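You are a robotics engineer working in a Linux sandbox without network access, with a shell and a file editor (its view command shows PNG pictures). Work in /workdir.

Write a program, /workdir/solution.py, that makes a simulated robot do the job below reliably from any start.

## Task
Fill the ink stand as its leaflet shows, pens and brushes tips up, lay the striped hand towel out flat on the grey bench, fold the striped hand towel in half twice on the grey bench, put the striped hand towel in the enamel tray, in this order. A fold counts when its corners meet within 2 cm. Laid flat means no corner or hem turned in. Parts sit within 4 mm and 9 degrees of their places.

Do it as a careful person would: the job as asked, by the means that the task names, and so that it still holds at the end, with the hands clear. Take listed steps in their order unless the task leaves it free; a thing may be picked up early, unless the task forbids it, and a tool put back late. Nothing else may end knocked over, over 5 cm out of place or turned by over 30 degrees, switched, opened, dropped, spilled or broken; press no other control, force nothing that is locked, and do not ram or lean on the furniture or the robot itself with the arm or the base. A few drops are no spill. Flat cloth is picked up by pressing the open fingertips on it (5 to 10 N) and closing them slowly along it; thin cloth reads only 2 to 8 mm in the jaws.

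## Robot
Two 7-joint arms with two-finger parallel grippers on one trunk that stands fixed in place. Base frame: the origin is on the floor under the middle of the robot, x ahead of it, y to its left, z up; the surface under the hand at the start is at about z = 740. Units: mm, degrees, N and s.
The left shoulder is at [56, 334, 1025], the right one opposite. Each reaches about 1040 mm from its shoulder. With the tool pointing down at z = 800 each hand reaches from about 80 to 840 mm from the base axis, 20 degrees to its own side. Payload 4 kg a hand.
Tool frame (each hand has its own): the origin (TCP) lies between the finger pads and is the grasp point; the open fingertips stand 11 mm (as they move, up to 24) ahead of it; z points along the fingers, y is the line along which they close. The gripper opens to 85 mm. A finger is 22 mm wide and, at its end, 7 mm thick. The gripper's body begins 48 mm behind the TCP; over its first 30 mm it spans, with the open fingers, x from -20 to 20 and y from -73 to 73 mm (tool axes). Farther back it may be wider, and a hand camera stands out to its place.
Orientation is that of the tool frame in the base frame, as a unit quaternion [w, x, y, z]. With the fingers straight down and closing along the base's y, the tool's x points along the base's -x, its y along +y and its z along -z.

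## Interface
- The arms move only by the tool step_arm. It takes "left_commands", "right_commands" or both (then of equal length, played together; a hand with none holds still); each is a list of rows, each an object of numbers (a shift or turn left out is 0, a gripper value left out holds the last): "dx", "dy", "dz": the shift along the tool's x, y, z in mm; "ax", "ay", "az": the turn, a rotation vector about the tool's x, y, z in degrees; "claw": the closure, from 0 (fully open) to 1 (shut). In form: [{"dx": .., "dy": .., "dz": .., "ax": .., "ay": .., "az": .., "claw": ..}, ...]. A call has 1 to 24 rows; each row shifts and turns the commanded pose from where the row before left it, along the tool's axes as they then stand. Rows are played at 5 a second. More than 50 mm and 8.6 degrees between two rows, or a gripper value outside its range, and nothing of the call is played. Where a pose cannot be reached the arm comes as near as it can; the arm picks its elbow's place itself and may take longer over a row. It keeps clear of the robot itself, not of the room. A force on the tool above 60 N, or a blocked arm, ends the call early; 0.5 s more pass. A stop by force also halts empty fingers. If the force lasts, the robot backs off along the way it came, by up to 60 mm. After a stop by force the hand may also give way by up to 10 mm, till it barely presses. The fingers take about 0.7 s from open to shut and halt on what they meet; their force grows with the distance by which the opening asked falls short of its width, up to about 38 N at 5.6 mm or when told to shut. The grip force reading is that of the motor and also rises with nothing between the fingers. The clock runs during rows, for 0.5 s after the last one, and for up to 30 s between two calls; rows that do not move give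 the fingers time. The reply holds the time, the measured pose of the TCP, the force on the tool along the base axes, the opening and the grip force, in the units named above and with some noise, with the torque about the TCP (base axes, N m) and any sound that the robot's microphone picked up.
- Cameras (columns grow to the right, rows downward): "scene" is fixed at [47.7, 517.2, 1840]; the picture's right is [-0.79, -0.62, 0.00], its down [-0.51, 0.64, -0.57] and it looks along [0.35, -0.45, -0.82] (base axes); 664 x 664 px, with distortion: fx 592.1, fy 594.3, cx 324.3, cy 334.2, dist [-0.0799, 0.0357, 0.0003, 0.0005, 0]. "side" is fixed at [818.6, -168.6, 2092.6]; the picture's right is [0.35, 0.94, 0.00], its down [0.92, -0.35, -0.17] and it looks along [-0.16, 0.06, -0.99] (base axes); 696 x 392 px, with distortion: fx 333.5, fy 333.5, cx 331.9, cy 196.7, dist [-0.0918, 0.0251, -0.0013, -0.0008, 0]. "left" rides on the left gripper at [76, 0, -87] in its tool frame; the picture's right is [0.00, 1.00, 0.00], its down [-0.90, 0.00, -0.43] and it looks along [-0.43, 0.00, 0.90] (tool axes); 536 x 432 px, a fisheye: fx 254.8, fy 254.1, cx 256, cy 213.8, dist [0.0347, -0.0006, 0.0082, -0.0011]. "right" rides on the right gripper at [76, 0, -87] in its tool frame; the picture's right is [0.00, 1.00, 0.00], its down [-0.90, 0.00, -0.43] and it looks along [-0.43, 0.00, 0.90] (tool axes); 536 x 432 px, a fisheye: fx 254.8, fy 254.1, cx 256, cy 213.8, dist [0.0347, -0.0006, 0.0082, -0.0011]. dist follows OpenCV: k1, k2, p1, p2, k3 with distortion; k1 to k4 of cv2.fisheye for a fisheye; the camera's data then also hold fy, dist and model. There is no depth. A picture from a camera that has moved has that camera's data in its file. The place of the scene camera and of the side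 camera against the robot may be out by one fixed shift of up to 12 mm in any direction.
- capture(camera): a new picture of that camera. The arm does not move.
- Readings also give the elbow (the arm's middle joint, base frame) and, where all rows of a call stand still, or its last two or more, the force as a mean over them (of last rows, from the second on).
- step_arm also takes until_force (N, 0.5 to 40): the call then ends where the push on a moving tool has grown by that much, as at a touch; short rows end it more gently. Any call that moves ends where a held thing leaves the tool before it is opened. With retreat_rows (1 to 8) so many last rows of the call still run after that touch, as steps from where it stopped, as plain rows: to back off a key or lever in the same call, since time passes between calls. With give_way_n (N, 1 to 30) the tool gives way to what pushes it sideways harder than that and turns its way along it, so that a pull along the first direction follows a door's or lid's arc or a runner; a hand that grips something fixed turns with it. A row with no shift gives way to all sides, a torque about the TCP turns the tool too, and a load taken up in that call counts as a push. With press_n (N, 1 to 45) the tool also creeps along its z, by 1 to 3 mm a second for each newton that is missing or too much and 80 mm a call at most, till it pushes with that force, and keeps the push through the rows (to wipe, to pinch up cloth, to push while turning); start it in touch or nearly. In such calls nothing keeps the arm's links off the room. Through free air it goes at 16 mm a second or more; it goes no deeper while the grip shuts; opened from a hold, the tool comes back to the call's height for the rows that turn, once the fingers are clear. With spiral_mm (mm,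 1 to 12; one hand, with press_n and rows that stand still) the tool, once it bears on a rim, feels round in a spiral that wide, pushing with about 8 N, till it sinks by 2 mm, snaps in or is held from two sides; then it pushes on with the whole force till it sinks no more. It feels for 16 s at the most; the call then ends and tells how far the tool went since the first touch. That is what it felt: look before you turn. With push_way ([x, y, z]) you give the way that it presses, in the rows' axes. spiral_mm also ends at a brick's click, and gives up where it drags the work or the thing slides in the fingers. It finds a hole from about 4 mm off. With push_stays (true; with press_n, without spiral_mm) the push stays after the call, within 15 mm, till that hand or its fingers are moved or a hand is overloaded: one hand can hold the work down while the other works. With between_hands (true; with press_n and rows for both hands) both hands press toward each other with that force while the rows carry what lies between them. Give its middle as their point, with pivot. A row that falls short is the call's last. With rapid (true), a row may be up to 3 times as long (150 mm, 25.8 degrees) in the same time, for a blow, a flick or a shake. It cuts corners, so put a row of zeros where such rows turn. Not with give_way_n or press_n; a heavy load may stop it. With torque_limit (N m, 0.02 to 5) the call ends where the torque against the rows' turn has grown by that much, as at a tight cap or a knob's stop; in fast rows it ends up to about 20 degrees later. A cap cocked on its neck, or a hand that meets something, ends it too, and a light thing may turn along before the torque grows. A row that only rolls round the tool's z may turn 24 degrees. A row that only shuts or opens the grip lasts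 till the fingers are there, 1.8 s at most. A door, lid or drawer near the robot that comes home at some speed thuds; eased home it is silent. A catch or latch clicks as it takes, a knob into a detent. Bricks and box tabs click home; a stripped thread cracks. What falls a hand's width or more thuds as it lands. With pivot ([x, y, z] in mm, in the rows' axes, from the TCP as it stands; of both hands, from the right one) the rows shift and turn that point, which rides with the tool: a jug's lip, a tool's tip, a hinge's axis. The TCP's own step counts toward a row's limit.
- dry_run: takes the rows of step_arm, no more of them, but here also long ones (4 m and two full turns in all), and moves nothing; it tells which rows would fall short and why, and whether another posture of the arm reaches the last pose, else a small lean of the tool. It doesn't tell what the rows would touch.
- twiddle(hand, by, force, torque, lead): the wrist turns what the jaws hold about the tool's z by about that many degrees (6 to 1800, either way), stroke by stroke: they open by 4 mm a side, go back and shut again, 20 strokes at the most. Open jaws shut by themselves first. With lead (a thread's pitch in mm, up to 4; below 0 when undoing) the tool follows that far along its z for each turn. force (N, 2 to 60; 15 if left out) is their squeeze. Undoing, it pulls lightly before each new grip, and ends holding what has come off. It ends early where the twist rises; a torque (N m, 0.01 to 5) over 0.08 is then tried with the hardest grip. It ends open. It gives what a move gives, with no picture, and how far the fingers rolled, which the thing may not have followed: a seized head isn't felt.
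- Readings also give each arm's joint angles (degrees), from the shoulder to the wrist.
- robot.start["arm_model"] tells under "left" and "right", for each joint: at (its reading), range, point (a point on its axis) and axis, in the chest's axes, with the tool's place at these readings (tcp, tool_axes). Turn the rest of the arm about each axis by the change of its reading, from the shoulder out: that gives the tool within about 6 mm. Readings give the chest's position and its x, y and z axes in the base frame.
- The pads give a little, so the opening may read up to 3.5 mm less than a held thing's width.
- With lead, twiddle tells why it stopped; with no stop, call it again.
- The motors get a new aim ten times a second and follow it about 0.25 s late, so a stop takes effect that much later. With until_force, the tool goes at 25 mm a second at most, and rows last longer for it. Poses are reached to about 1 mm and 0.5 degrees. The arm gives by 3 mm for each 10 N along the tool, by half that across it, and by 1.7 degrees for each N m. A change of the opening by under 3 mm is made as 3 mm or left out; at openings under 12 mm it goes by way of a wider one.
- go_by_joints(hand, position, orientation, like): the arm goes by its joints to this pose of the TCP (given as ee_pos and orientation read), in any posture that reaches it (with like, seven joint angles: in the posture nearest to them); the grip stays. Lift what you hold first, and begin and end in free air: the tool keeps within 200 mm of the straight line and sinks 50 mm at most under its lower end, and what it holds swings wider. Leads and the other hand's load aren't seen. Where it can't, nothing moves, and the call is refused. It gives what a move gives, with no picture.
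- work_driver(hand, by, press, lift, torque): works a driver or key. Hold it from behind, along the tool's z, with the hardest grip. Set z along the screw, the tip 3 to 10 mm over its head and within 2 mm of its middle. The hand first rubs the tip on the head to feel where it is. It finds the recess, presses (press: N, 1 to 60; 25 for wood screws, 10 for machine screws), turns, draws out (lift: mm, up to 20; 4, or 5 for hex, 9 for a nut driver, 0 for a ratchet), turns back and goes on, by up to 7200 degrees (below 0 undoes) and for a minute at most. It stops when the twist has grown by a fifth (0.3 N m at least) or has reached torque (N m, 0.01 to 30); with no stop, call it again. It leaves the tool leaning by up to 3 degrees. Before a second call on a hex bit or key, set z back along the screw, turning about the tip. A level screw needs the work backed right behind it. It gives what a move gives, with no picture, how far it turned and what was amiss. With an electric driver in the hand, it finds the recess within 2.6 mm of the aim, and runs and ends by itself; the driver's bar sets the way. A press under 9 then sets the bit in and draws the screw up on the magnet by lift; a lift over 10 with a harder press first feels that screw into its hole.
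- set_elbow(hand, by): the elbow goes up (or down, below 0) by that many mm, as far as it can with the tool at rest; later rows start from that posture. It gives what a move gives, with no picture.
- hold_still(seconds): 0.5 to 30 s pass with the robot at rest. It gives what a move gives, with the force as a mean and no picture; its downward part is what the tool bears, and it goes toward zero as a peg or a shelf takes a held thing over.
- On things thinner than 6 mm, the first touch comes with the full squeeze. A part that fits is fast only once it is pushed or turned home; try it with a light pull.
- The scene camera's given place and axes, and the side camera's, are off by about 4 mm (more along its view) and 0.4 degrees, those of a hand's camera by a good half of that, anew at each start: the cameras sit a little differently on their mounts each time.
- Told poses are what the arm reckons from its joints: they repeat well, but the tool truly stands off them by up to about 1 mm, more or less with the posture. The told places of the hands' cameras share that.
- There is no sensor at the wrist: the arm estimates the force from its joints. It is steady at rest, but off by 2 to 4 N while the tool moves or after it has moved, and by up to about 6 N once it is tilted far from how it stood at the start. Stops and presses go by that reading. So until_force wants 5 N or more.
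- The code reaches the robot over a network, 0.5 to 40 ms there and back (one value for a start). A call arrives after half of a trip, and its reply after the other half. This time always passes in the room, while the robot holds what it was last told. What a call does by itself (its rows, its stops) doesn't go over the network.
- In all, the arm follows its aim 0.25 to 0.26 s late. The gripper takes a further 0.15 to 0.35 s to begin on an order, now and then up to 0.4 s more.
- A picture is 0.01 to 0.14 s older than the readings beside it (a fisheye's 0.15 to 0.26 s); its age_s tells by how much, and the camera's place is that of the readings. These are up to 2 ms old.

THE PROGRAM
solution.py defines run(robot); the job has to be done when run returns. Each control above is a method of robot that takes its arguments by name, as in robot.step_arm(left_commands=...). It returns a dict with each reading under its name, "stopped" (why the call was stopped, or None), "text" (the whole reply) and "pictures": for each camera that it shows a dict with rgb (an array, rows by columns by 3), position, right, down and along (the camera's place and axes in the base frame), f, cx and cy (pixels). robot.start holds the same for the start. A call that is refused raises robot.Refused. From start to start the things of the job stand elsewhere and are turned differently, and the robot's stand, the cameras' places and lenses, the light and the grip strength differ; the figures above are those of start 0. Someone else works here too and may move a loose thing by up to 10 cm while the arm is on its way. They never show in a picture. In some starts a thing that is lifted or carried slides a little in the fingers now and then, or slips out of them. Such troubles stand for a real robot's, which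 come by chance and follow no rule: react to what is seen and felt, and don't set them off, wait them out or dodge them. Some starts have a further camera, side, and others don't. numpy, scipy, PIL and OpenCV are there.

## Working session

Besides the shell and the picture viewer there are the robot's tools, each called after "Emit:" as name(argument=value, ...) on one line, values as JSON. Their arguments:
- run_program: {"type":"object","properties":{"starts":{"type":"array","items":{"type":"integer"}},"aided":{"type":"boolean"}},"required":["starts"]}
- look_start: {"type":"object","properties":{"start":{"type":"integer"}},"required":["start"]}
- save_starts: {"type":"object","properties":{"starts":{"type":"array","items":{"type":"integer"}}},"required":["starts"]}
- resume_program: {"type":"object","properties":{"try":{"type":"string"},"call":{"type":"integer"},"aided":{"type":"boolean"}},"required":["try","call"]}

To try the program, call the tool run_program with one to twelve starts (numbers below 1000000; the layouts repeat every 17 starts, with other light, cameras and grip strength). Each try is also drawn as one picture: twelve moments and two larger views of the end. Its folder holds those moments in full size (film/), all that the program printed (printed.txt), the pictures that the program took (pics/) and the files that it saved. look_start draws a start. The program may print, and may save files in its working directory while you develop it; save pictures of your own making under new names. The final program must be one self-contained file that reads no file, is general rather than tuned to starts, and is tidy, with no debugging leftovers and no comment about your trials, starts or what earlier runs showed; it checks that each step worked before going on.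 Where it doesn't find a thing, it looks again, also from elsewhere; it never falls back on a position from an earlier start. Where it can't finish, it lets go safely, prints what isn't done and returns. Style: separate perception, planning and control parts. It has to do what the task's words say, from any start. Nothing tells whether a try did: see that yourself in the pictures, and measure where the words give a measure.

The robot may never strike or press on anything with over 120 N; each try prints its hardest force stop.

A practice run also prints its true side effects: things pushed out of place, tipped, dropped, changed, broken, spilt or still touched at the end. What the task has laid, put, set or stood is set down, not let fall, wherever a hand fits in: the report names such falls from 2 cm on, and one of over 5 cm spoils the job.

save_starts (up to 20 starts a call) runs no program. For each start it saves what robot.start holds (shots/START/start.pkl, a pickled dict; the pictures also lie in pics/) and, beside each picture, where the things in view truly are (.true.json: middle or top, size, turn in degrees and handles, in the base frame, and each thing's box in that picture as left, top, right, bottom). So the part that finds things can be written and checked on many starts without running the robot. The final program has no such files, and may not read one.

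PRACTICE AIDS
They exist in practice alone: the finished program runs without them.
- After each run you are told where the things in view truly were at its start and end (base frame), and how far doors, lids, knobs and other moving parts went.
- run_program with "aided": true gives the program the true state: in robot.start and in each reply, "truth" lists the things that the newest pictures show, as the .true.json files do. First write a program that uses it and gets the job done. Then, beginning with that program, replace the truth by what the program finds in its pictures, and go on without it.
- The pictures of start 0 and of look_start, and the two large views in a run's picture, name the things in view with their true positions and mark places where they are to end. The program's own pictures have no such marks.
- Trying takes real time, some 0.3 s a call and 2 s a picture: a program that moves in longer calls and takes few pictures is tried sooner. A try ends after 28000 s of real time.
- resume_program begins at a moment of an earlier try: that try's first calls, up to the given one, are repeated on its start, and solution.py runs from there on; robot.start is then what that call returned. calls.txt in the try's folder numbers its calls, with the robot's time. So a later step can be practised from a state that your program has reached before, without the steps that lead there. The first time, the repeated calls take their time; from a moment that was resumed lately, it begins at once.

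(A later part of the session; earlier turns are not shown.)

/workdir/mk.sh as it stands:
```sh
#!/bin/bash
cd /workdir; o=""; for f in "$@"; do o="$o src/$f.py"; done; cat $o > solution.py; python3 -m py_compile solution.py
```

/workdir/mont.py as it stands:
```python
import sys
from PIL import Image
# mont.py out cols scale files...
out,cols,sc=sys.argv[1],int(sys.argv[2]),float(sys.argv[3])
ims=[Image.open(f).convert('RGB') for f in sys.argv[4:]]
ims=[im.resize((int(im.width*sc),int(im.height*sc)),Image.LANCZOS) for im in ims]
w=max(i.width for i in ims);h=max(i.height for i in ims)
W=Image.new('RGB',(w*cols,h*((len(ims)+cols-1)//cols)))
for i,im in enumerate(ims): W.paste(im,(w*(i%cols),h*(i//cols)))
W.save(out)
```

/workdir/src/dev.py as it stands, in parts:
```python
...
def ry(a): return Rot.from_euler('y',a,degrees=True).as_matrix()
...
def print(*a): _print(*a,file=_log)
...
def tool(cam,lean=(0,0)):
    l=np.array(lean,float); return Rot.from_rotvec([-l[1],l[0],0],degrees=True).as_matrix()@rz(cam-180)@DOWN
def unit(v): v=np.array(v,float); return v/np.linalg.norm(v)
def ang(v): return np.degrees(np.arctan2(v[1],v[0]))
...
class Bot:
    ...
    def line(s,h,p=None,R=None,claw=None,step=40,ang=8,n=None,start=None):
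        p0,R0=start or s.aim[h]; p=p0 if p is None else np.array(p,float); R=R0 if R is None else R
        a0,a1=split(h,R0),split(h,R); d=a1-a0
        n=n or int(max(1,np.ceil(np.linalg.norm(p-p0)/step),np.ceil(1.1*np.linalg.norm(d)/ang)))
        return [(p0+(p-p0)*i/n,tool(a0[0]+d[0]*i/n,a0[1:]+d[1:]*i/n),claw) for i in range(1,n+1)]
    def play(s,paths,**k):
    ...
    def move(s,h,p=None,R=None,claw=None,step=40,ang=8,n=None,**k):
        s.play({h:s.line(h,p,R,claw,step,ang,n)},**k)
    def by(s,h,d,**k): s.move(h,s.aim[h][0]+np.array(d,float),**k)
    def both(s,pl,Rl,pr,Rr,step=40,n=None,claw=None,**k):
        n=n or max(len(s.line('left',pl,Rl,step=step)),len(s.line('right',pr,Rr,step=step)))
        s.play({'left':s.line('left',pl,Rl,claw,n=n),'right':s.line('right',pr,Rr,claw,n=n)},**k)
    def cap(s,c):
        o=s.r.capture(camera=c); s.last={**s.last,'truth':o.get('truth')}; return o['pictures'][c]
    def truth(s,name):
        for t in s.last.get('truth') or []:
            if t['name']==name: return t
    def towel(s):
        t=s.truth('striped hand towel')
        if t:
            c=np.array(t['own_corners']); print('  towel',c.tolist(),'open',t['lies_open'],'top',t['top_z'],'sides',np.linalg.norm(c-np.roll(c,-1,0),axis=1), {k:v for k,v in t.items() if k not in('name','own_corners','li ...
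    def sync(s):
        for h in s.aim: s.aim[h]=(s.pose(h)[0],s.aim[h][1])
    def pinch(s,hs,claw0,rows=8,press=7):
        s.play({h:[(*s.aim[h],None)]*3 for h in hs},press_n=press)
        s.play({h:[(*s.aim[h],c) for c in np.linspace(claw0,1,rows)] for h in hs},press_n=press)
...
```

Emit:
resume_program(try="004_start11", call=34, aided=true)

```text
start 11: the program ran to its end; ended at 89 s after 17 calls; force stops 0; side effects: none; picture: runs/007_start11/film.png
truly, at the start (base frame, mm): ink stand middle [573.0, -140.0, 753.0], turned -103.0 degrees; black ink bottle middle [708.0, 122.0, 767.0], turned 176.0 degrees; red ink bottle middle [535.0, 140.0, 776.0], turned -122.0 degrees; blue ink bottle middle [587.0, 68.0, 767.0], turned 63.0 degrees; rinsing pot middle [325.0, 352.0, 766.0], turned -106.0 degrees; green dip pen middle [350.0, 214.0, 764.0], turned 0.0 degrees; orange dip pen middle [264.0, 214.0, 764.0], turned 0.0 degrees; purple ink brush middle [393.0, 214.0, 764.0], turned 0.0 degrees; yellow ink brush middle [307.0, 214.0, 764.0], turned 0.0 degrees; striped hand towel middle [353.0, -84.0, 760.0], its own corners [[292.0, -169.0, 742.0], [297.0, -38.0, 741.0], [370.0, -78.0, 821.0], [424.0, -144.0, 741.0]], 26% lying open; grey bench top [586.0, -116.0, 740.0], turned -90.0 degrees; towel tray top [357.0, -412.0, 744.0], turned -80.0 degrees; pen board middle [396.0, 214.0, 749.0], turned -90.0 degrees; enamel tray middle [357.0, -412.0, 752.0], turned -80.0 degrees; ink stand leaflet middle [799.0, -137.0, 873.0], turned -101.0 degrees
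truly, at the end (base frame, mm): ink stand middle [573.0, -140.0, 753.0], turned -103.0 degrees; black ink bottle middle [708.0, 122.0, 767.0], turned 176.0 degrees; red ink bottle middle [535.0, 140.0, 776.0], turned -122.0 degrees; blue ink bottle middle [587.0, 68.0, 767.0], turned 63.0 degrees; rinsing pot middle [325.0, 352.0, 766.0], turned -106.0 degrees; green dip pen middle [350.0, 214.0, 764.0], turned 0.0 degrees; orange dip pen middle [264.0, 214.0, 764.0], turned 0.0 degrees; purple ink brush middle [393.0, 214.0, 764.0], turned 0.0 degrees; yellow ink brush middle [307.0, 214.0, 764.0], turned 0.0 degrees; striped hand towel middle [331.0, -109.0, 742.0], its own corners [[447.0, -295.0, 741.0], [463.0, 61.0, 741.0], [217.0, 69.0, 752.0], [203.0, -265.0, 758.0]], 97% lying open; grey bench top [586.0, -116.0, 740.0], turned -90.0 degrees; towel tray top [357.0, -412.0, 744.0], turned -80.0 degrees; pen board middle [396.0, 214.0, 749.0], turned -90.0 degrees; enamel tray middle [357.0, -412.0, 752.0], turned -80.0 degrees; ink stand leaflet middle [799.0, -137.0, 873.0], turned -101.0 degrees
```

```bash
cd /workdir; ls -l --time-style=full-iso runs/00[67]*/{solution.py,log.txt}; F=""; for r in 006 007; do grep towel runs/${r}_start11/log.txt; F="$F $(ls runs/${r}_start11/pics/*.png | tail -n 4 | grep -v scene)"; done; python3 mont.py v/a.png 3 1 $F
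```

```text
-rw-r--r-- 1 agent agent 4366 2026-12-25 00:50:42.431610751 +0000 runs/006_start11/log.txt
-rw-r--r-- 1 agent agent 5880 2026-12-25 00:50:01.082276087 +0000 runs/006_start11/solution.py
-rw-r--r-- 1 agent agent 4997 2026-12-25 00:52:21.455615485 +0000 runs/007_start11/log.txt
-rw-r--r-- 1 agent agent 5880 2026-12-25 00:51:12.212943820 +0000 runs/007_start11/solution.py
  towel [[472.0, -252.0, 741.0], [419.0, 93.0, 748.0], [314.0, 118.0, 741.0], [303.0, -236.0, 747.0]] open 0.72 top 765.0 sides [349.1 108.2 354.2 169.9] {}
  towel [[457.0, -258.0, 750.0], [409.0, 88.0, 746.0], [296.0, 101.0, 741.0], [301.0, -242.0, 743.0]] open 0.7 top 767.0 sides [349.3 113.9 343.  157. ] {}
  towel [[469.0, -258.0, 743.0], [409.0, 88.0, 746.0], [297.0, 101.0, 741.0], [301.0, -247.0, 746.0]] open 0.72 top 767.0 sides [351.2 112.9 348.1 168.4] {}
  towel [[469.0, -258.0, 743.0], [409.0, 88.0, 746.0], [297.0, 101.0, 741.0], [301.0, -247.0, 746.0]] open 0.72 top 767.0 sides [351.2 112.9 348.1 168.4] {}
  towel [[469.0, -258.0, 743.0], [409.0, 88.0, 746.0], [297.0, 101.0, 741.0], [301.0, -247.0, 746.0]] open 0.72 top 767.0 sides [351.2 112.9 348.1 168.4] {}
  towel [[469.0, -258.0, 743.0], [409.0, 88.0, 746.0], [297.0, 101.0, 741.0], [301.0, -247.0, 746.0]] open 0.72 top 767.0 sides [351.2 112.9 348.1 168.4] {}
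  towel [[469.0, -258.0, 743.0], [409.0, 88.0, 746.0], [297.0, 101.0, 741.0], [301.0, -247.0, 746.0]] open 0.72 top 767.0 sides [351.2 112.9 348.1 168.4] {}
  towel [[469.0, -258.0, 743.0], [409.0, 88.0, 746.0], [297.0, 101.0, 741.0], [301.0, -247.0, 746.0]] open 0.72 top 767.0 sides [351.2 112.9 348.1 168.4] {}
  towel [[472.0, -252.0, 741.0], [419.0, 93.0, 748.0], [314.0, 118.0, 741.0], [303.0, -236.0, 747.0]] open 0.72 top 765.0 sides [349.1 108.2 354.2 169.9] {}
  towel [[454.0, -255.0, 744.0], [412.0, 95.0, 745.0], [325.0, 112.0, 746.0], [315.0, -226.0, 758.0]] open 0.68 top 766.0 sides [352.5  88.7 338.4 142.7] {}
  towel [[441.0, -278.0, 805.0], [434.0, 69.0, 811.0], [409.0, 77.0, 1036.0], [406.0, -263.0, 1048.0]] open 0.13 top 1048.0 sides [347.1 226.5 340.2 246. ] {}
  towel [[517.0, -275.0, 756.0], [500.0, 73.0, 764.0], [493.0, 77.0, 990.0], [492.0, -262.0, 1000.0]] open 0.12 top 1000.0 sides [348.5 226.1 339.1 245.6] {}
  towel [[479.0, -287.0, 741.0], [484.0, 69.0, 741.0], [261.0, 77.0, 771.0], [264.0, -263.0, 781.0]] open 0.9 top 781.0 sides [356.  225.2 340.2 220. ] {}
  towel [[447.0, -295.0, 741.0], [464.0, 62.0, 741.0], [231.0, 77.0, 753.0], [234.0, -264.0, 763.0]] open 0.92 top 763.0 sides [357.4 233.8 341.2 216.4] {}
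  towel [[447.0, -295.0, 741.0], [463.0, 61.0, 741.0], [217.0, 69.0, 752.0], [203.0, -265.0, 758.0]] open 0.97 top 758.0 sides [356.4 246.4 334.3 246.4] {}
  towel [[447.0, -295.0, 741.0], [463.0, 61.0, 741.0], [217.0, 69.0, 752.0], [203.0, -265.0, 758.0]] open 0.97 top 758.0 sides [356.4 246.4 334.3 246.4] {}
```

View /workdir/v/a.png

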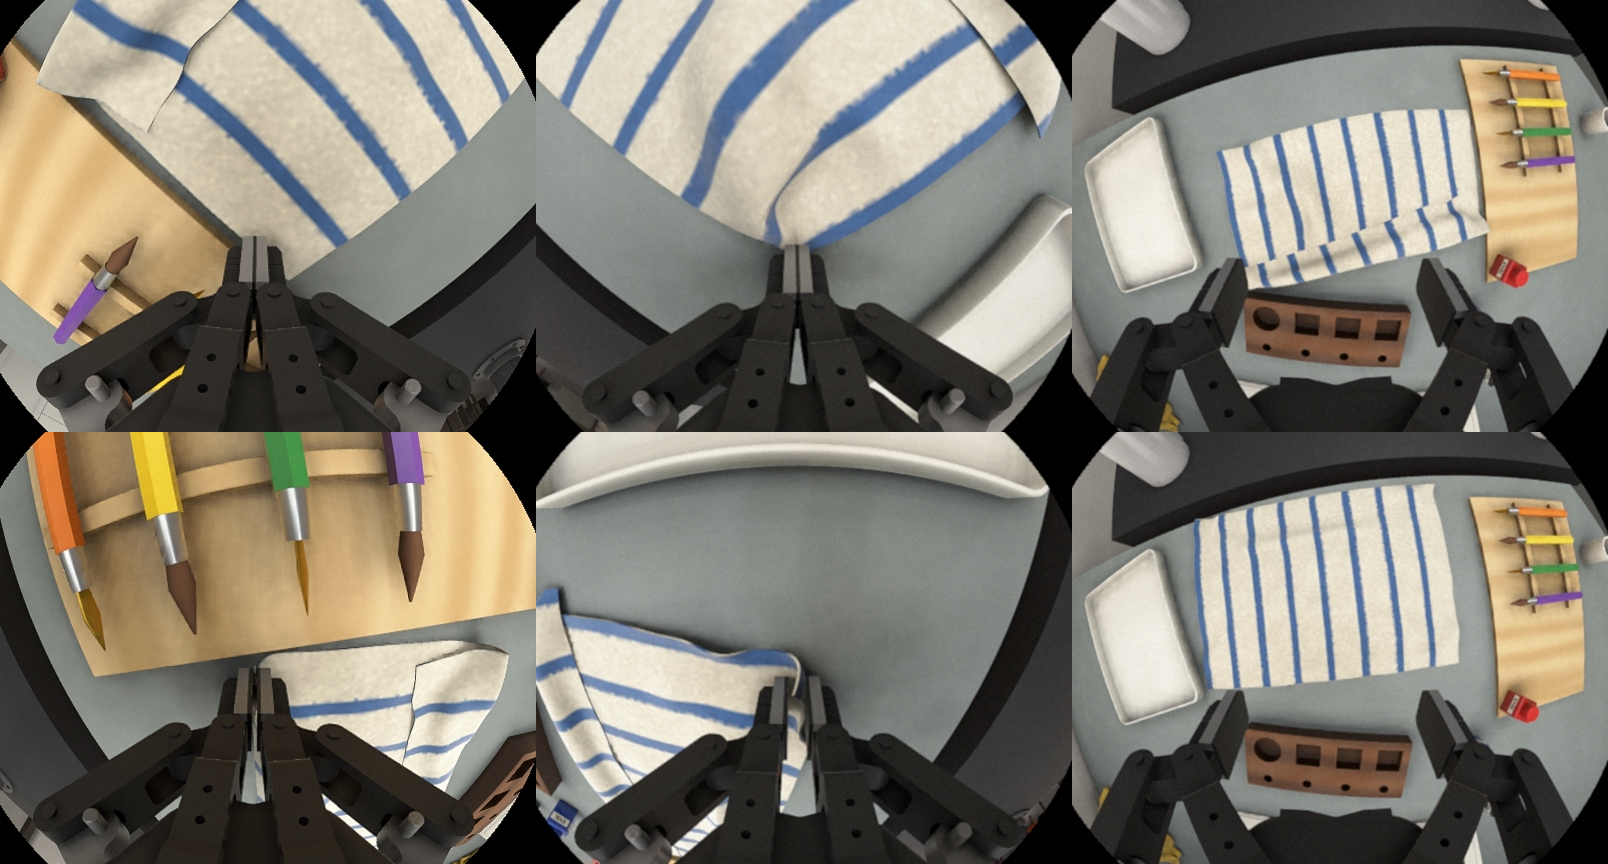

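```bash
cd /workdir
tail -1 runs/007_start11/calls.txt
python3 - <<'E'
s=open('/workdir/src/dev.py').read()
s=s.replace("    def pinch(","""    def hem(s,G,claw0=0.6,rows=6,press=7):
        # G: hand -> (point of inner pad face xy, inward unit xy, R)
        half=42.5*(1-claw0)
        for z in (830,772):
            P={h:s.line(h,[*(g-d*half),z],R,claw0) for h,(g,d,R) in G.items()}; n=max(map(len,P.values()))
            s.play({h:s.line(h,[*(g-d*half),z],R,claw0,n=n) for h,(g,d,R) in G.items()})
            if z>800: s.sync()
        s.play({h:[(*s.aim[h],None)]*3 for h in G},press_n=press)
        s.play({h:[(s.aim[h][0]+np.r_[d,0]*half*i/rows,s.aim[h][1],claw0+(1-claw0)*i/rows) for i in range(1,rows+1)] for h,(g,d,R) in G.items()},press_n=press)
        s.play({h:s.line(h,s.aim[h][0]+[0,0,12]) for h in G}); s.sync()
    def pinch(""")
open('/workdir/src/dev.py','w').write(s)
E
cat > src/x4.py <<'E'
def arc(b,h,p1,R1,H,n):
    w=b.line(h,p1,R1,n=n); p0=b.aim[h][0]; out=[]
    for i,(p,R,c) in enumerate(w):
        t=(i+1)/n*np.pi; s=(1-np.cos(t))/2
        out.append((p0+(np.array(p1)-p0)*s+[0,0,H*np.sin(t)],R,c))
    return out
def run(robot):
    b=Bot(robot)
    c=b.towel(); D=24; S=16
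    ex=unit((c[0]+c[1]-c[2]-c[3])[:2]); ey=np.array([-ex[1],ex[0]]); a=ang(ex)
    Rr,Rl=tool(a+90),tool(a-90)
    b.hem({'right':(c[3][:2]+ex*D+ey*S,ex,ry(18)@Rr),'left':(c[2][:2]+ex*D-ey*S,ex,Rl)}); b.towel(); b.cap('left'); b.cap('right')
    P={'right':arc(b,'right',[*(c[0][:2]-ex*D+ey*S),774],Rr,60,14),'left':arc(b,'left',[*(c[1][:2]-ex*D-ey*S),774],Rl,60,14)}
    b.play(P); b.towel(); b.cap('left'); b.cap('right')
    b.both(None,None,None,None,n=2,claw=0.7); b.towel()
    b.both(b.aim['left'][0]+[15,0,60],None,b.aim['right'][0]+[15,0,60],None,step=15); b.towel()
    b.both([450,300,1050],tool(-90),[400,-110,900],tool(170,(20,0)),claw=0); b.cap('right'); c=b.towel()
    m=(c[0]+c[3])[:2]/2-ex*58
    Rr=tool(a+180)
    b.hem({'right':(m+ey*30,ey,Rr)}); b.towel(); b.cap('right')
    m=(c[1]+c[2])[:2]/2-ex*58
    b.play({'right':arc(b,'right',[*(m-ey*30),778],Rr,100,18)}); b.towel(); b.cap('right')
    b.move('right',n=2,claw=0.7); b.towel()
    b.by('right',[0,15,60],step=15); b.towel()
    b.move('right',[400,0,880],tool(170,(20,0)),claw=0); b.cap('right'); c=b.towel()
    m=c.mean(0)[:2]-ex*58
    b.hem({'right':(m-ey*35,-ey,Rr)},claw0=0.45); b.towel(); b.cap('right')
    b.by('right',[0,-90,180],step=20); b.towel()
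    t=b.truth('enamel tray') or robot.start['truth'][-2]; print(t); tc=np.array(t['centre'][:2]); ta=t['yaw']+90; tx=np.array([np.cos(np.radians(ta)),np.sin(np.radians(ta))])
    Rr=tool(ta+90)
    b.move('right',[*(tc-tx*85),960],Rr,step=25); b.towel(); b.cap('scene')
    b.move('right',[*(tc-tx*85),925],Rr,step=25); b.towel()
    b.move('right',[*(tc+tx*55),785],Rr,step=20); b.towel()
    b.move('right',n=2,claw=0.7); b.towel()
    b.by('right',[*(tx*15),60],step=15); b.towel()
    b.move('right',[tc[0]+30,tc[1],900],tool(150,(20,0)),claw=0); b.cap('right'); c=b.towel()
E
./mk.sh dev x4
```

```text
51 88.6 s capture
```

Emit:
resume_program(try="007_start11", call=51, aided=true)

```text
start 11: the program ran to its end; ended at 146 s after 41 calls; force stops 0; side effects: none; picture: runs/008_start11/film.png
truly, at the start (base frame, mm): ink stand middle [573.0, -140.0, 753.0], turned -103.0 degrees; black ink bottle middle [708.0, 122.0, 767.0], turned 176.0 degrees; red ink bottle middle [535.0, 140.0, 776.0], turned -122.0 degrees; blue ink bottle middle [587.0, 68.0, 767.0], turned 63.0 degrees; rinsing pot middle [325.0, 352.0, 766.0], turned -106.0 degrees; green dip pen middle [350.0, 214.0, 764.0], turned 0.0 degrees; orange dip pen middle [264.0, 214.0, 764.0], turned 0.0 degrees; purple ink brush middle [393.0, 214.0, 764.0], turned 0.0 degrees; yellow ink brush middle [307.0, 214.0, 764.0], turned 0.0 degrees; striped hand towel middle [353.0, -84.0, 760.0], its own corners [[292.0, -169.0, 742.0], [297.0, -38.0, 741.0], [370.0, -78.0, 821.0], [424.0, -144.0, 741.0]], 26% lying open; grey bench top [586.0, -116.0, 740.0], turned -90.0 degrees; towel tray top [357.0, -412.0, 744.0], turned -80.0 degrees; pen board middle [396.0, 214.0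, 749.0], turned -90.0 degrees; enamel tray middle [357.0, -412.0, 752.0], turned -80.0 degrees; ink stand leaflet middle [799.0, -137.0, 873.0], turned -101.0 degrees
truly, at the end (base frame, mm): ink stand middle [573.0, -140.0, 753.0], turned -103.0 degrees; black ink bottle middle [708.0, 122.0, 767.0], turned 176.0 degrees; red ink bottle middle [535.0, 140.0, 776.0], turned -122.0 degrees; blue ink bottle middle [587.0, 68.0, 767.0], turned 63.0 degrees; rinsing pot middle [325.0, 352.0, 766.0], turned -106.0 degrees; green dip pen middle [350.0, 214.0, 764.0], turned 0.0 degrees; orange dip pen middle [264.0, 214.0, 764.0], turned 0.0 degrees; purple ink brush middle [393.0, 214.0, 764.0], turned 0.0 degrees; yellow ink brush middle [307.0, 214.0, 764.0], turned 0.0 degrees; striped hand towel middle [340.0, -369.0, 760.0], its own corners [[374.0, -453.0, 759.0], [343.0, -271.0, 741.0], [354.0, -271.0, 741.0], [429.0, -430.0, 745.0]], 28% lying open; grey bench top [586.0, -116.0, 740.0], turned -90.0 degrees; towel tray top [357.0, -412.0, 744.0], turned -80.0 degrees; enamel tray middle [357.0, -412.0, 752.0], turned -80.0 degrees; pen board middle [396.0, 214.0, 749.0], turned -90.0 degrees; yellow t-shirt middle [765.0, -609.0, 772.0], its own corners (two of the hem, then the upper outer ends) [[761.0, -530.0, 741.0], [769.0, -602.0, 741.0], [667.0, -658.0, 741.0], [842.0, -554.0, 741.0]], the middle of its top edge [742.0, -693.0, 745.0], 20% lying open
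```

```bash
cd /workdir; R=runs/008_start11; grep -E "towel|stopped|reach" $R/log.txt | cut -c1-140 | sed 's/\.0//g'; python3 mont.py v/a.png 4 0.85 $(ls $R/pics/*.png | grep -v -e scene -e 000_)
```

```text
  towel [[447, -295, 741], [463, 61, 741], [217, 69, 752], [203, -265, 758]] open 0.97 top 758 sides [356.4 246.4 
  towel [[445, -296, 741], [460, 61, 741], [241, 61, 763], [220, -256, 765]] open 0.94 top 765 sides [357.3 220.1 
  towel [[455, -295, 741], [465, 58, 741], [441, 53, 763], [424, -281, 761]] open 0.46 top 763 sides [353.1  32.9 
  towel [[457, -293, 741], [466, 57, 741], [436, 44, 767], [421, -274, 765]] open 0.46 top 767 sides [350.1  41.8 
  towel [[457, -293, 741], [466, 57, 741], [425, 50, 765], [421, -274, 765]] open 0.46 top 765 sides [350.1  48.  
  towel [[457, -293, 741], [466, 57, 741], [425, 50, 765], [421, -274, 765]] open 0.46 top 765 sides [350.1  48.  
  towel [[437, -296, 741], [466, 54, 741], [424, 47, 765], [418, -266, 774]] open 0.43 top 774 sides [351.2  48.9 
  towel [[441, -34, 759], [471, 53, 741], [431, 44, 766], [422, 25, 780]] open 0.23 top 780 sides [93.8 48.  25.3 
  towel [[441, -35, 759], [471, 53, 741], [431, 45, 766], [418, 21, 781]] open 0.23 top 781 sides [94.7 47.8 31.1 
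  towel [[441, -35, 759], [471, 53, 741], [431, 45, 766], [419, 25, 781]] open 0.23 top 782 sides [94.7 47.8 27.7 
  towel [[441, -35, 759], [471, 53, 741], [431, 45, 766], [419, 25, 781]] open 0.23 top 782 sides [94.7 47.8 27.7 
  towel [[436, -33, 746], [465, 50, 741], [423, 42, 766], [397, 36, 776]] open 0.22 top 792 sides [88.1 49.5 28.5 
  towel [[430, -110, 897], [454, 2, 741], [411, 11, 765], [362, -73, 915]] open 0.19 top 973 sides [193.5  50.1 17
  towel [[280, -475, 896], [345, -268, 741], [355, -270, 741], [299, -404, 919]] open 0.19 top 976 sides [266.6  1
  towel [[282, -473, 861], [344, -269, 741], [355, -271, 741], [295, -403, 885]] open 0.19 top 941 sides [244.7  1
  towel [[375, -447, 759], [343, -271, 741], [354, -271, 741], [429, -431, 745]] open 0.23 top 800 sides [179.8  1
  towel [[374, -451, 758], [343, -271, 741], [354, -271, 741], [429, -431, 745]] open 0.25 top 804 sides [183.4  1
  towel [[374, -453, 760], [343, -271, 741], [354, -271, 741], [429, -430, 745]] open 0.28 top 793 sides [185.6  1
  towel [[374, -453, 759], [343, -271, 741], [354, -271, 741], [429, -430, 745]] open 0.28 top 793 sides [185.5  1
```

View /workdir/v/a.png

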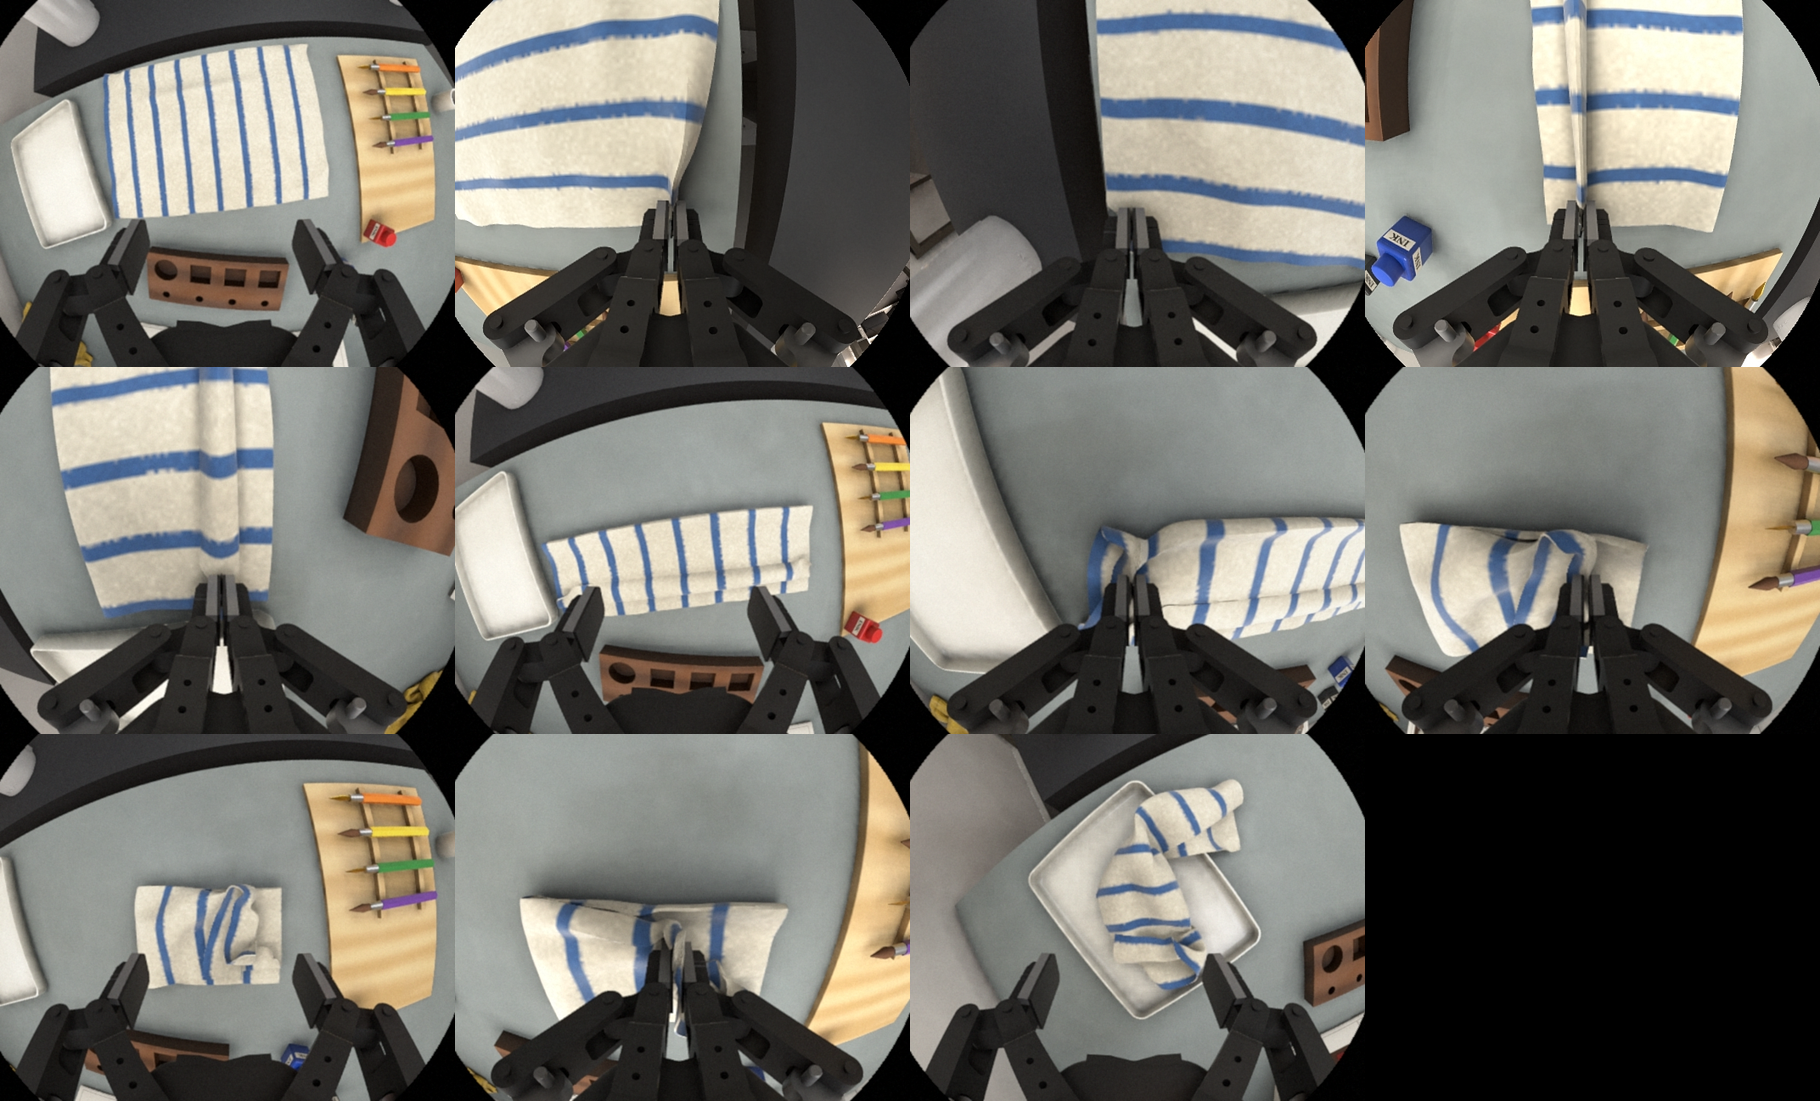

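```bash
cd /workdir
python3 - <<'E'
s=open('/workdir/src/dev.py').read()
s=s.replace("    def pinch(","""    def ridge(s,G,claw0=0.6,rows=6,press=7,z1=772):
        for z in (830,z1):
            P={h:s.line(h,[*g,z],R,claw0) for h,(g,R) in G.items()}; n=max(map(len,P.values()))
            s.play({h:s.line(h,[*g,z],R,claw0,n=n) for h,(g,R) in G.items()})
            if z>800: s.sync()
        s.play({h:[(*s.aim[h],None)]*3 for h in G},press_n=press)
        s.play({h:[(s.aim[h][0],s.aim[h][1],claw0+(1-claw0)*i/rows) for i in range(1,rows+1)] for h in G},press_n=press)
        s.play({h:s.line(h,s.aim[h][0]+[0,0,12]) for h in G}); s.sync()
    def tips(s,G,step=20,claw=None):
        # G: hand -> list of (fingertip point, R)
        P={h:[] for h in G}; cur={h:s.aim[h] for h in G}
        for k in range(len(next(iter(G.values())))):
            T={h:(np.array(w[k][0])-w[k][1][:,2]*24,w[k][1]) for h,w in G.items()}
            n=max(len(s.line(h,*T[h],step=step,start=cur[h])) for h in G)
            for h in G: P[h]+=s.line(h,*T[h],claw,n=n,start=cur[h]); cur[h]=T[h]
        s.play(P)
    def pinch(""")
open('/workdir/src/dev.py','w').write(s)
E
cat > src/x5.py <<'E'
def run(robot):
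    b=Bot(robot)
    c=b.towel(); S=14; fx=206; cy=-96
    ex=unit((c[0]+c[1]-c[2]-c[3])[:2]); ey=np.array([-ex[1],ex[0]]); a=ang(ex)
    Rr,Rl=tool(a+90),tool(a-90)
    gr=(c[0]+c[3])[:2]/2+ey*S; gl=(c[1]+c[2])[:2]/2-ey*S; w=np.linalg.norm(gr-gl)/2
    b.ridge({'right':(gr,Rr),'left':(gl,Rl)}); b.towel(); b.cap('left'); b.cap('right')
    def two(x,z,l): return {'right':([x,cy-w,z],tool(90,(l,0))),'left':([x,cy+w,z],tool(-90,(l,0)))}
    def seq(*K): return {h:[k[h] for k in K] for h in K[0]}
    b.tips(seq(two(330,880,0),two(260,875,10))); b.towel()
    b.tips(seq(two(280,845,15),two(380,765,45),two(410,752,50))); b.towel(); b.cap('left'); b.cap('right')
    b.both(None,None,None,None,n=2,claw=0.8); b.towel()
    b.tips(seq(two(440,760,50),two(450,820,30))); b.towel()
    b.both([450,300,1050],tool(-90),[400,-110,900],tool(170,(20,0)),claw=0); b.cap('right'); c=b.towel()
    m=c.mean(0)[:2]+[58,0]
    Rr=tool(180)
    b.ridge({'right':(m,Rr)}); b.towel(); b.cap('right')
    def one(y,z,l): return {'right':([m[0],y,z],tool(180,(0,-l)))}
    b.tips(seq(one(m[1],940,0),one(20,935,0))); b.towel(); b.cap('scene')
    b.tips(seq(one(0,900,10),one(-140,772,45),one(-170,756,50))); b.towel(); b.cap('right')
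    b.move('right',n=2,claw=0.75); b.towel()
    b.tips(seq(one(-200,764,50),one(-210,830,30))); b.towel()
    b.move('right',[400,-100,880],tool(170,(20,0)),claw=0); b.cap('right'); c=b.towel()
E
./mk.sh dev x5
```

```text
(no output)
```

Emit:
resume_program(try="007_start11", call=51, aided=true)

```text
start 11: the program ran to its end; ended at 135 s after 29 calls; force stops 0; side effects: none; picture: runs/009_start11/film.png
truly, at the start (base frame, mm): ink stand middle [573.0, -140.0, 753.0], turned -103.0 degrees; black ink bottle middle [708.0, 122.0, 767.0], turned 176.0 degrees; red ink bottle middle [535.0, 140.0, 776.0], turned -122.0 degrees; blue ink bottle middle [587.0, 68.0, 767.0], turned 63.0 degrees; rinsing pot middle [325.0, 352.0, 766.0], turned -106.0 degrees; green dip pen middle [350.0, 214.0, 764.0], turned 0.0 degrees; orange dip pen middle [264.0, 214.0, 764.0], turned 0.0 degrees; purple ink brush middle [393.0, 214.0, 764.0], turned 0.0 degrees; yellow ink brush middle [307.0, 214.0, 764.0], turned 0.0 degrees; striped hand towel middle [353.0, -84.0, 760.0], its own corners [[292.0, -169.0, 742.0], [297.0, -38.0, 741.0], [370.0, -78.0, 821.0], [424.0, -144.0, 741.0]], 26% lying open; grey bench top [586.0, -116.0, 740.0], turned -90.0 degrees; towel tray top [357.0, -412.0, 744.0], turned -80.0 degrees; pen board middle [396.0, 214.0, 749.0], turned -90.0 degrees; enamel tray middle [357.0, -412.0, 752.0], turned -80.0 degrees; ink stand leaflet middle [799.0, -137.0, 873.0], turned -101.0 degrees
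truly, at the end (base frame, mm): ink stand middle [578.0, -137.0, 753.0], turned -102.0 degrees; black ink bottle middle [708.0, 122.0, 767.0], turned 176.0 degrees; red ink bottle middle [535.0, 140.0, 776.0], turned -122.0 degrees; blue ink bottle middle [587.0, 68.0, 767.0], turned 63.0 degrees; rinsing pot middle [325.0, 352.0, 766.0], turned -106.0 degrees; green dip pen middle [350.0, 214.0, 764.0], turned 0.0 degrees; orange dip pen middle [264.0, 214.0, 764.0], turned 0.0 degrees; purple ink brush middle [393.0, 214.0, 764.0], turned 0.0 degrees; yellow ink brush middle [307.0, 214.0, 764.0], turned 0.0 degrees; striped hand towel middle [373.0, -64.0, 751.0], its own corners [[401.0, -50.0, 741.0], [405.0, 42.0, 741.0], [284.0, -4.0, 753.0], [316.0, -39.0, 741.0]], 29% lying open; towel tray top [357.0, -412.0, 744.0], turned -80.0 degrees; pen board middle [396.0, 214.0, 749.0], turned -90.0 degrees; enamel tray middle [357.0, -412.0, 752.0], turned -80.0 degrees; ink stand leaflet middle [799.0, -137.0, 873.0], turned -101.0 degrees
```

```bash
cd /workdir; R=runs/009_start11; grep -E "towel|stopped|reach" $R/log.txt | cut -c1-240 | sed 's/\.0//g'; python3 mont.py v/a.png 4 0.85 $(ls $R/pics/*.png | grep -v -e scene -e 000_ | tail -n +2)
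```

```text
  towel [[447, -295, 741], [463, 61, 741], [217, 69, 752], [203, -265, 758]] open 0.97 top 758 sides [356.4 246.4 334.3 246.4] {}
  towel [[432, -293, 741], [449, 65, 741], [231, 75, 747], [218, -270, 755]] open 0.87 top 762 sides [358.4 218.3 345.3 215.7] {}
  towel [[266, -278, 767], [254, 78, 763], [241, 82, 768], [238, -259, 766]] open 0.11 top 886 sides [356.2  14.5 341.   33.9] {}
  towel [[306, -278, 741], [300, 79, 741], [301, 83, 749], [302, -262, 758]] open 0.5 top 759 sides [357.1   9.  345.1  23.7] {}
  towel [[306, -276, 742], [300, 79, 741], [301, 83, 750], [302, -261, 758]] open 0.51 top 761 sides [355.1   9.9 344.1  22.3] {}
  towel [[306, -276, 742], [300, 79, 741], [301, 83, 750], [302, -261, 758]] open 0.51 top 763 sides [355.1   9.9 344.1  22.3] {}
  towel [[306, -276, 742], [300, 79, 741], [301, 83, 750], [302, -261, 758]] open 0.51 top 763 sides [355.1   9.9 344.1  22.3] {}
  towel [[305, -266, 742], [297, 69, 741], [298, 69, 751], [301, -247, 757]] open 0.45 top 768 sides [335.1  10.  316.1  24.5] {}
  towel [[398, -33, 741], [374, 33, 741], [303, 50, 774], [312, 0, 777]] open 0.1 top 948 sides [70.2 80.1 50.9 98.9] {}
t129.8 right aim [ 360.2 -188.4  771.4] err [ 0.2 16.9  9.9] 2.8 w 2.1 23.1 F [1.2, 2.9, -1.2] stopped in row 16 (right hand): the arm was blocked (upper arm on something outside); the commanded pose is now the measured one [-53  72 -61 131
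  towel [[401, -50, 741], [406, 42, 741], [283, -4, 753], [316, -39, 741]] open 0.29 top 784 sides [ 92.1 131.9  49.6  85.7] {}
  towel [[401, -50, 741], [405, 42, 741], [283, -4, 753], [316, -39, 741]] open 0.3 top 783 sides [ 92.1 130.9  49.6  85.7] {}
t133.2 right aim [ 360.2 -222.   850.8] err [ -5.1  61.3 -70.1] 17.1 w 21.3 0 F [0.4, 0.8, -1.1] stopped in row 2 (right hand): the arm was blocked (upper arm on something outside); the commanded pose is now the measured one [-51  71 -60 
  towel [[401, -50, 741], [405, 42, 741], [284, -4, 753], [316, -39, 741]] open 0.29 top 783 sides [ 92.1 130.   48.9  85.7] {}
  towel [[401, -50, 741], [405, 42, 741], [284, -4, 753], [316, -39, 741]] open 0.29 top 783 sides [ 92.1 130.   48.9  85.7] {}
```

View /workdir/v/a.png

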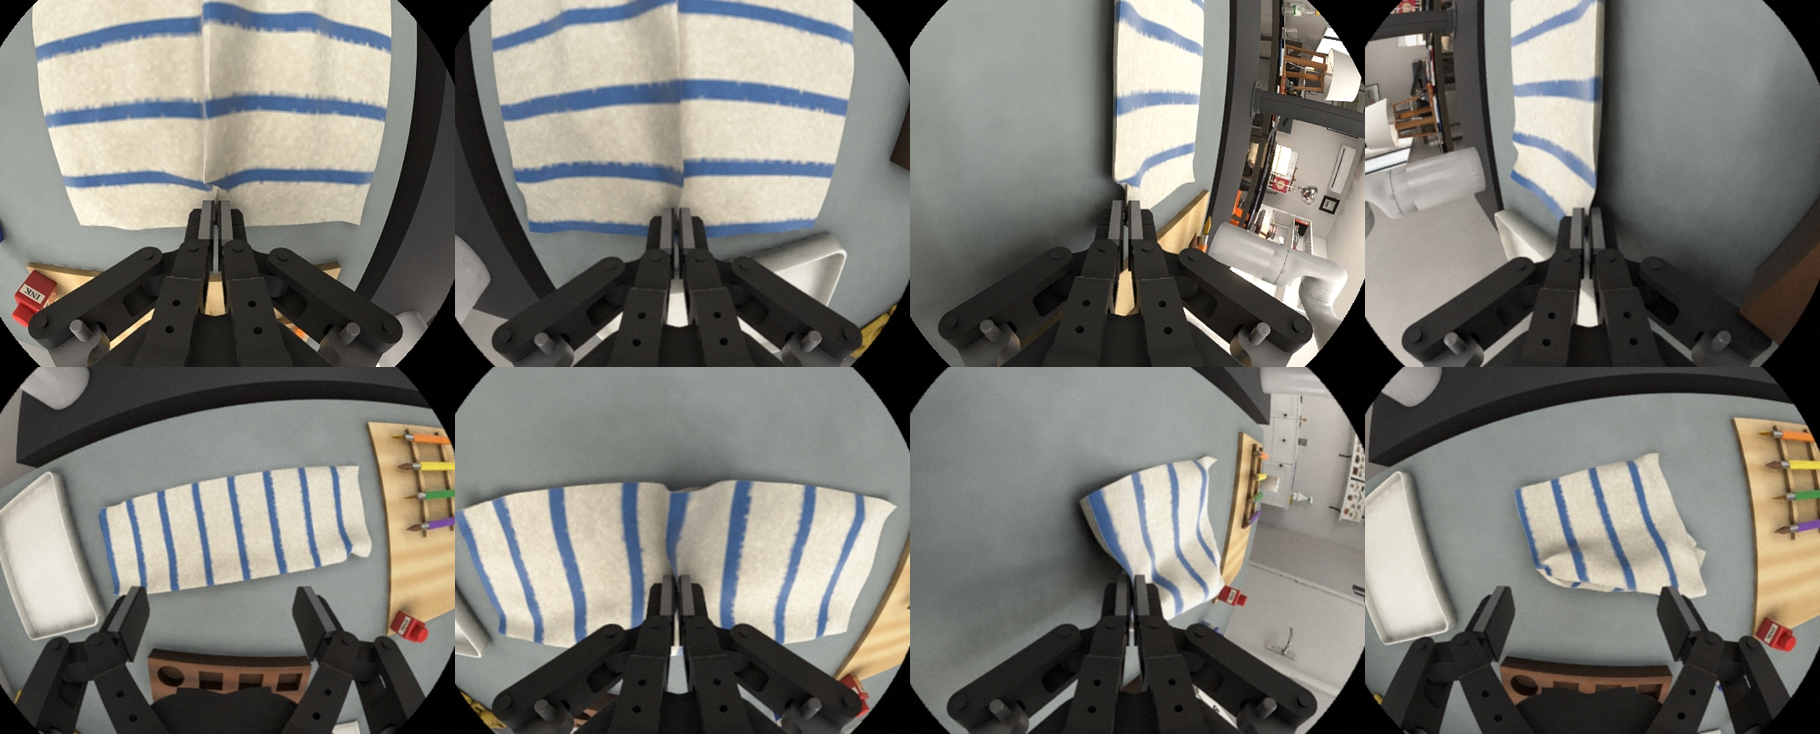

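```bash
cd /workdir; R=runs/009_start11; ls $R/film; cat $R/calls.txt | tail -32 | tr '\n' ';'; sed -n '/open 0.51 top 763/,$p' $R/log.txt | grep -v towel | cut -c1-150 | tail -12; python3 -c "
from PIL import Image
import glob
f=sorted(glob.glob('$R/pics/*scene.png'))[-1]
a=Image.open(f).crop((250,200,550,500)).resize((600,600),Image.LANCZOS)
fs=sorted(glob.glob('$R/film/*.png'))[-3:-1]
W=Image.new('RGB',(1800,600)); W.paste(a,(0,0))
for i,f in enumerate(fs):
    im=Image.open(f); print(im.size); im.thumbnail((600,600)); W.paste(im,(600+600*i,0))
W.save('v/a.png')"
```

```text
00_89s.png
01_94s.png
02_94s.png
03_101s.png
04_107s.png
05_113s.png
06_113s.png
07_121s.png
08_126s.png
09_133s.png
10_133s.png
11_135s.png
49 85.8 s step_arm;50 88.6 s step_arm;51 88.6 s capture;52 91.6 s step_arm;53 92.6 s step_arm;54 93.7 s step_arm;55 97.3 s step_arm;56 98.0 s step_arm;57 98.1 s capture;58 98.1 s capture;59 101.0 s step_arm;60 103.9 s step_arm;61 103.9 s capture;62 104.0 s capture;63 105.3 s step_arm;64 107.0 s step_arm;65 110.0 s step_arm;66 110.0 s capture;67 111.9 s step_arm;68 112.8 s step_arm;69 114.0 s step_arm;70 120.9 s step_arm;71 122.1 s step_arm;72 122.2 s capture;73 125.9 s step_arm;74 125.9 s capture;75 129.8 s step_arm;76 129.8 s capture;77 131.1 s step_arm;78 133.2 s step_arm;79 135.3 s step_arm;80 135.3 s capture;t110.0 left aim [ 450.  300. 1050.] err [1.3 0.1 0. ] 0.4 w 85.1 0.0 F [3.5, 1.0, 0.6] None [-27  16 -40  91  10  77  75] [] wall 3.6
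t110.0 right aim [ 400. -110.  900.] err [1.1 0.1 0.7] 0.2 w 85.1 0.1 F [-0.6, 0.6, -0.2] None [ -2  44 -49  89  19  76 121] [] wall 3.6
t111.9 right aim [360.2 -93.8 830. ] err [ 1.1 -0.5  0.4] 0.4 w 33.6 0.0 F [1.8, 1.1, 0.4] None [  7  36 -44 115  36  43 107] [] wall 1.6
t112.8 right aim [360.2 -93.8 772. ] err [-0.6  0.7 -1. ] 0.4 w 33.6 0.0 F [0.5, -0.6, 0.2] None [ 13  42 -36 118  44  34 100] [] wall 0.8
t114.0 right aim [360.2 -93.8 772. ] err [-0.4  0.7 -6.3] 0.4 w 33.6 0.5 F [0.6, 0.6, 3.7] None [ 14  43 -35 118  45  33  99] [] wall 3.8
t120.9 right aim [359.8 -93.1 765.7] err [1.  0.5 0.8] 0.4 w 7.2 5.7 F [1.3, -2.2, 6.8] None [ 14  43 -35 118  45  33  99] [] wall 23.2
t122.1 right aim [360.8 -92.6 778.5] err [-1.4 -0.7 -3.4] 0.3 w 2.1 22.6 F [0.3, 0.1, -2.0] None [ 12  42 -37 118  44  35 100] [] wall 5.0
t125.9 right aim [360.2  20.  959. ] err [ 0.9  0.2 -0.1] 0.3 w 2.1 22.8 F [0.5, -1.5, -0.2] None [ 18  34 -51  89  28  70 106] [] wall 12.9
t129.8 right aim [ 360.2 -188.4  771.4] err [ 0.2 16.9  9.9] 2.8 w 2.1 23.1 F [1.2, 2.9, -1.2] stopped in row 16 (right hand): the arm was blocked (up
t131.1 right aim [ 360.5 -171.5  781.3] err [ 0.5 -0.5 -0.7] 0.2 w 21.3 0.0 F [1.0, 2.4, -0.5] None [-53  72 -61 131  46  16 149] ['the right upper ar
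t133.2 right aim [ 360.2 -222.   850.8] err [ -5.1  61.3 -70.1] 17.1 w 21.3 0.0 F [0.4, 0.8, -1.1] stopped in row 2 (right hand): the arm was blocked 
t135.3 right aim [ 400. -100.  880.] err [-0.3 -0.5  0.4] 0.2 w 84.7 0.1 F [-0.5, 1.9, -0.9] None [ -3  49 -54  90  25  75 115] ['hardest press of bas
(640, 400)
(640, 400)
```

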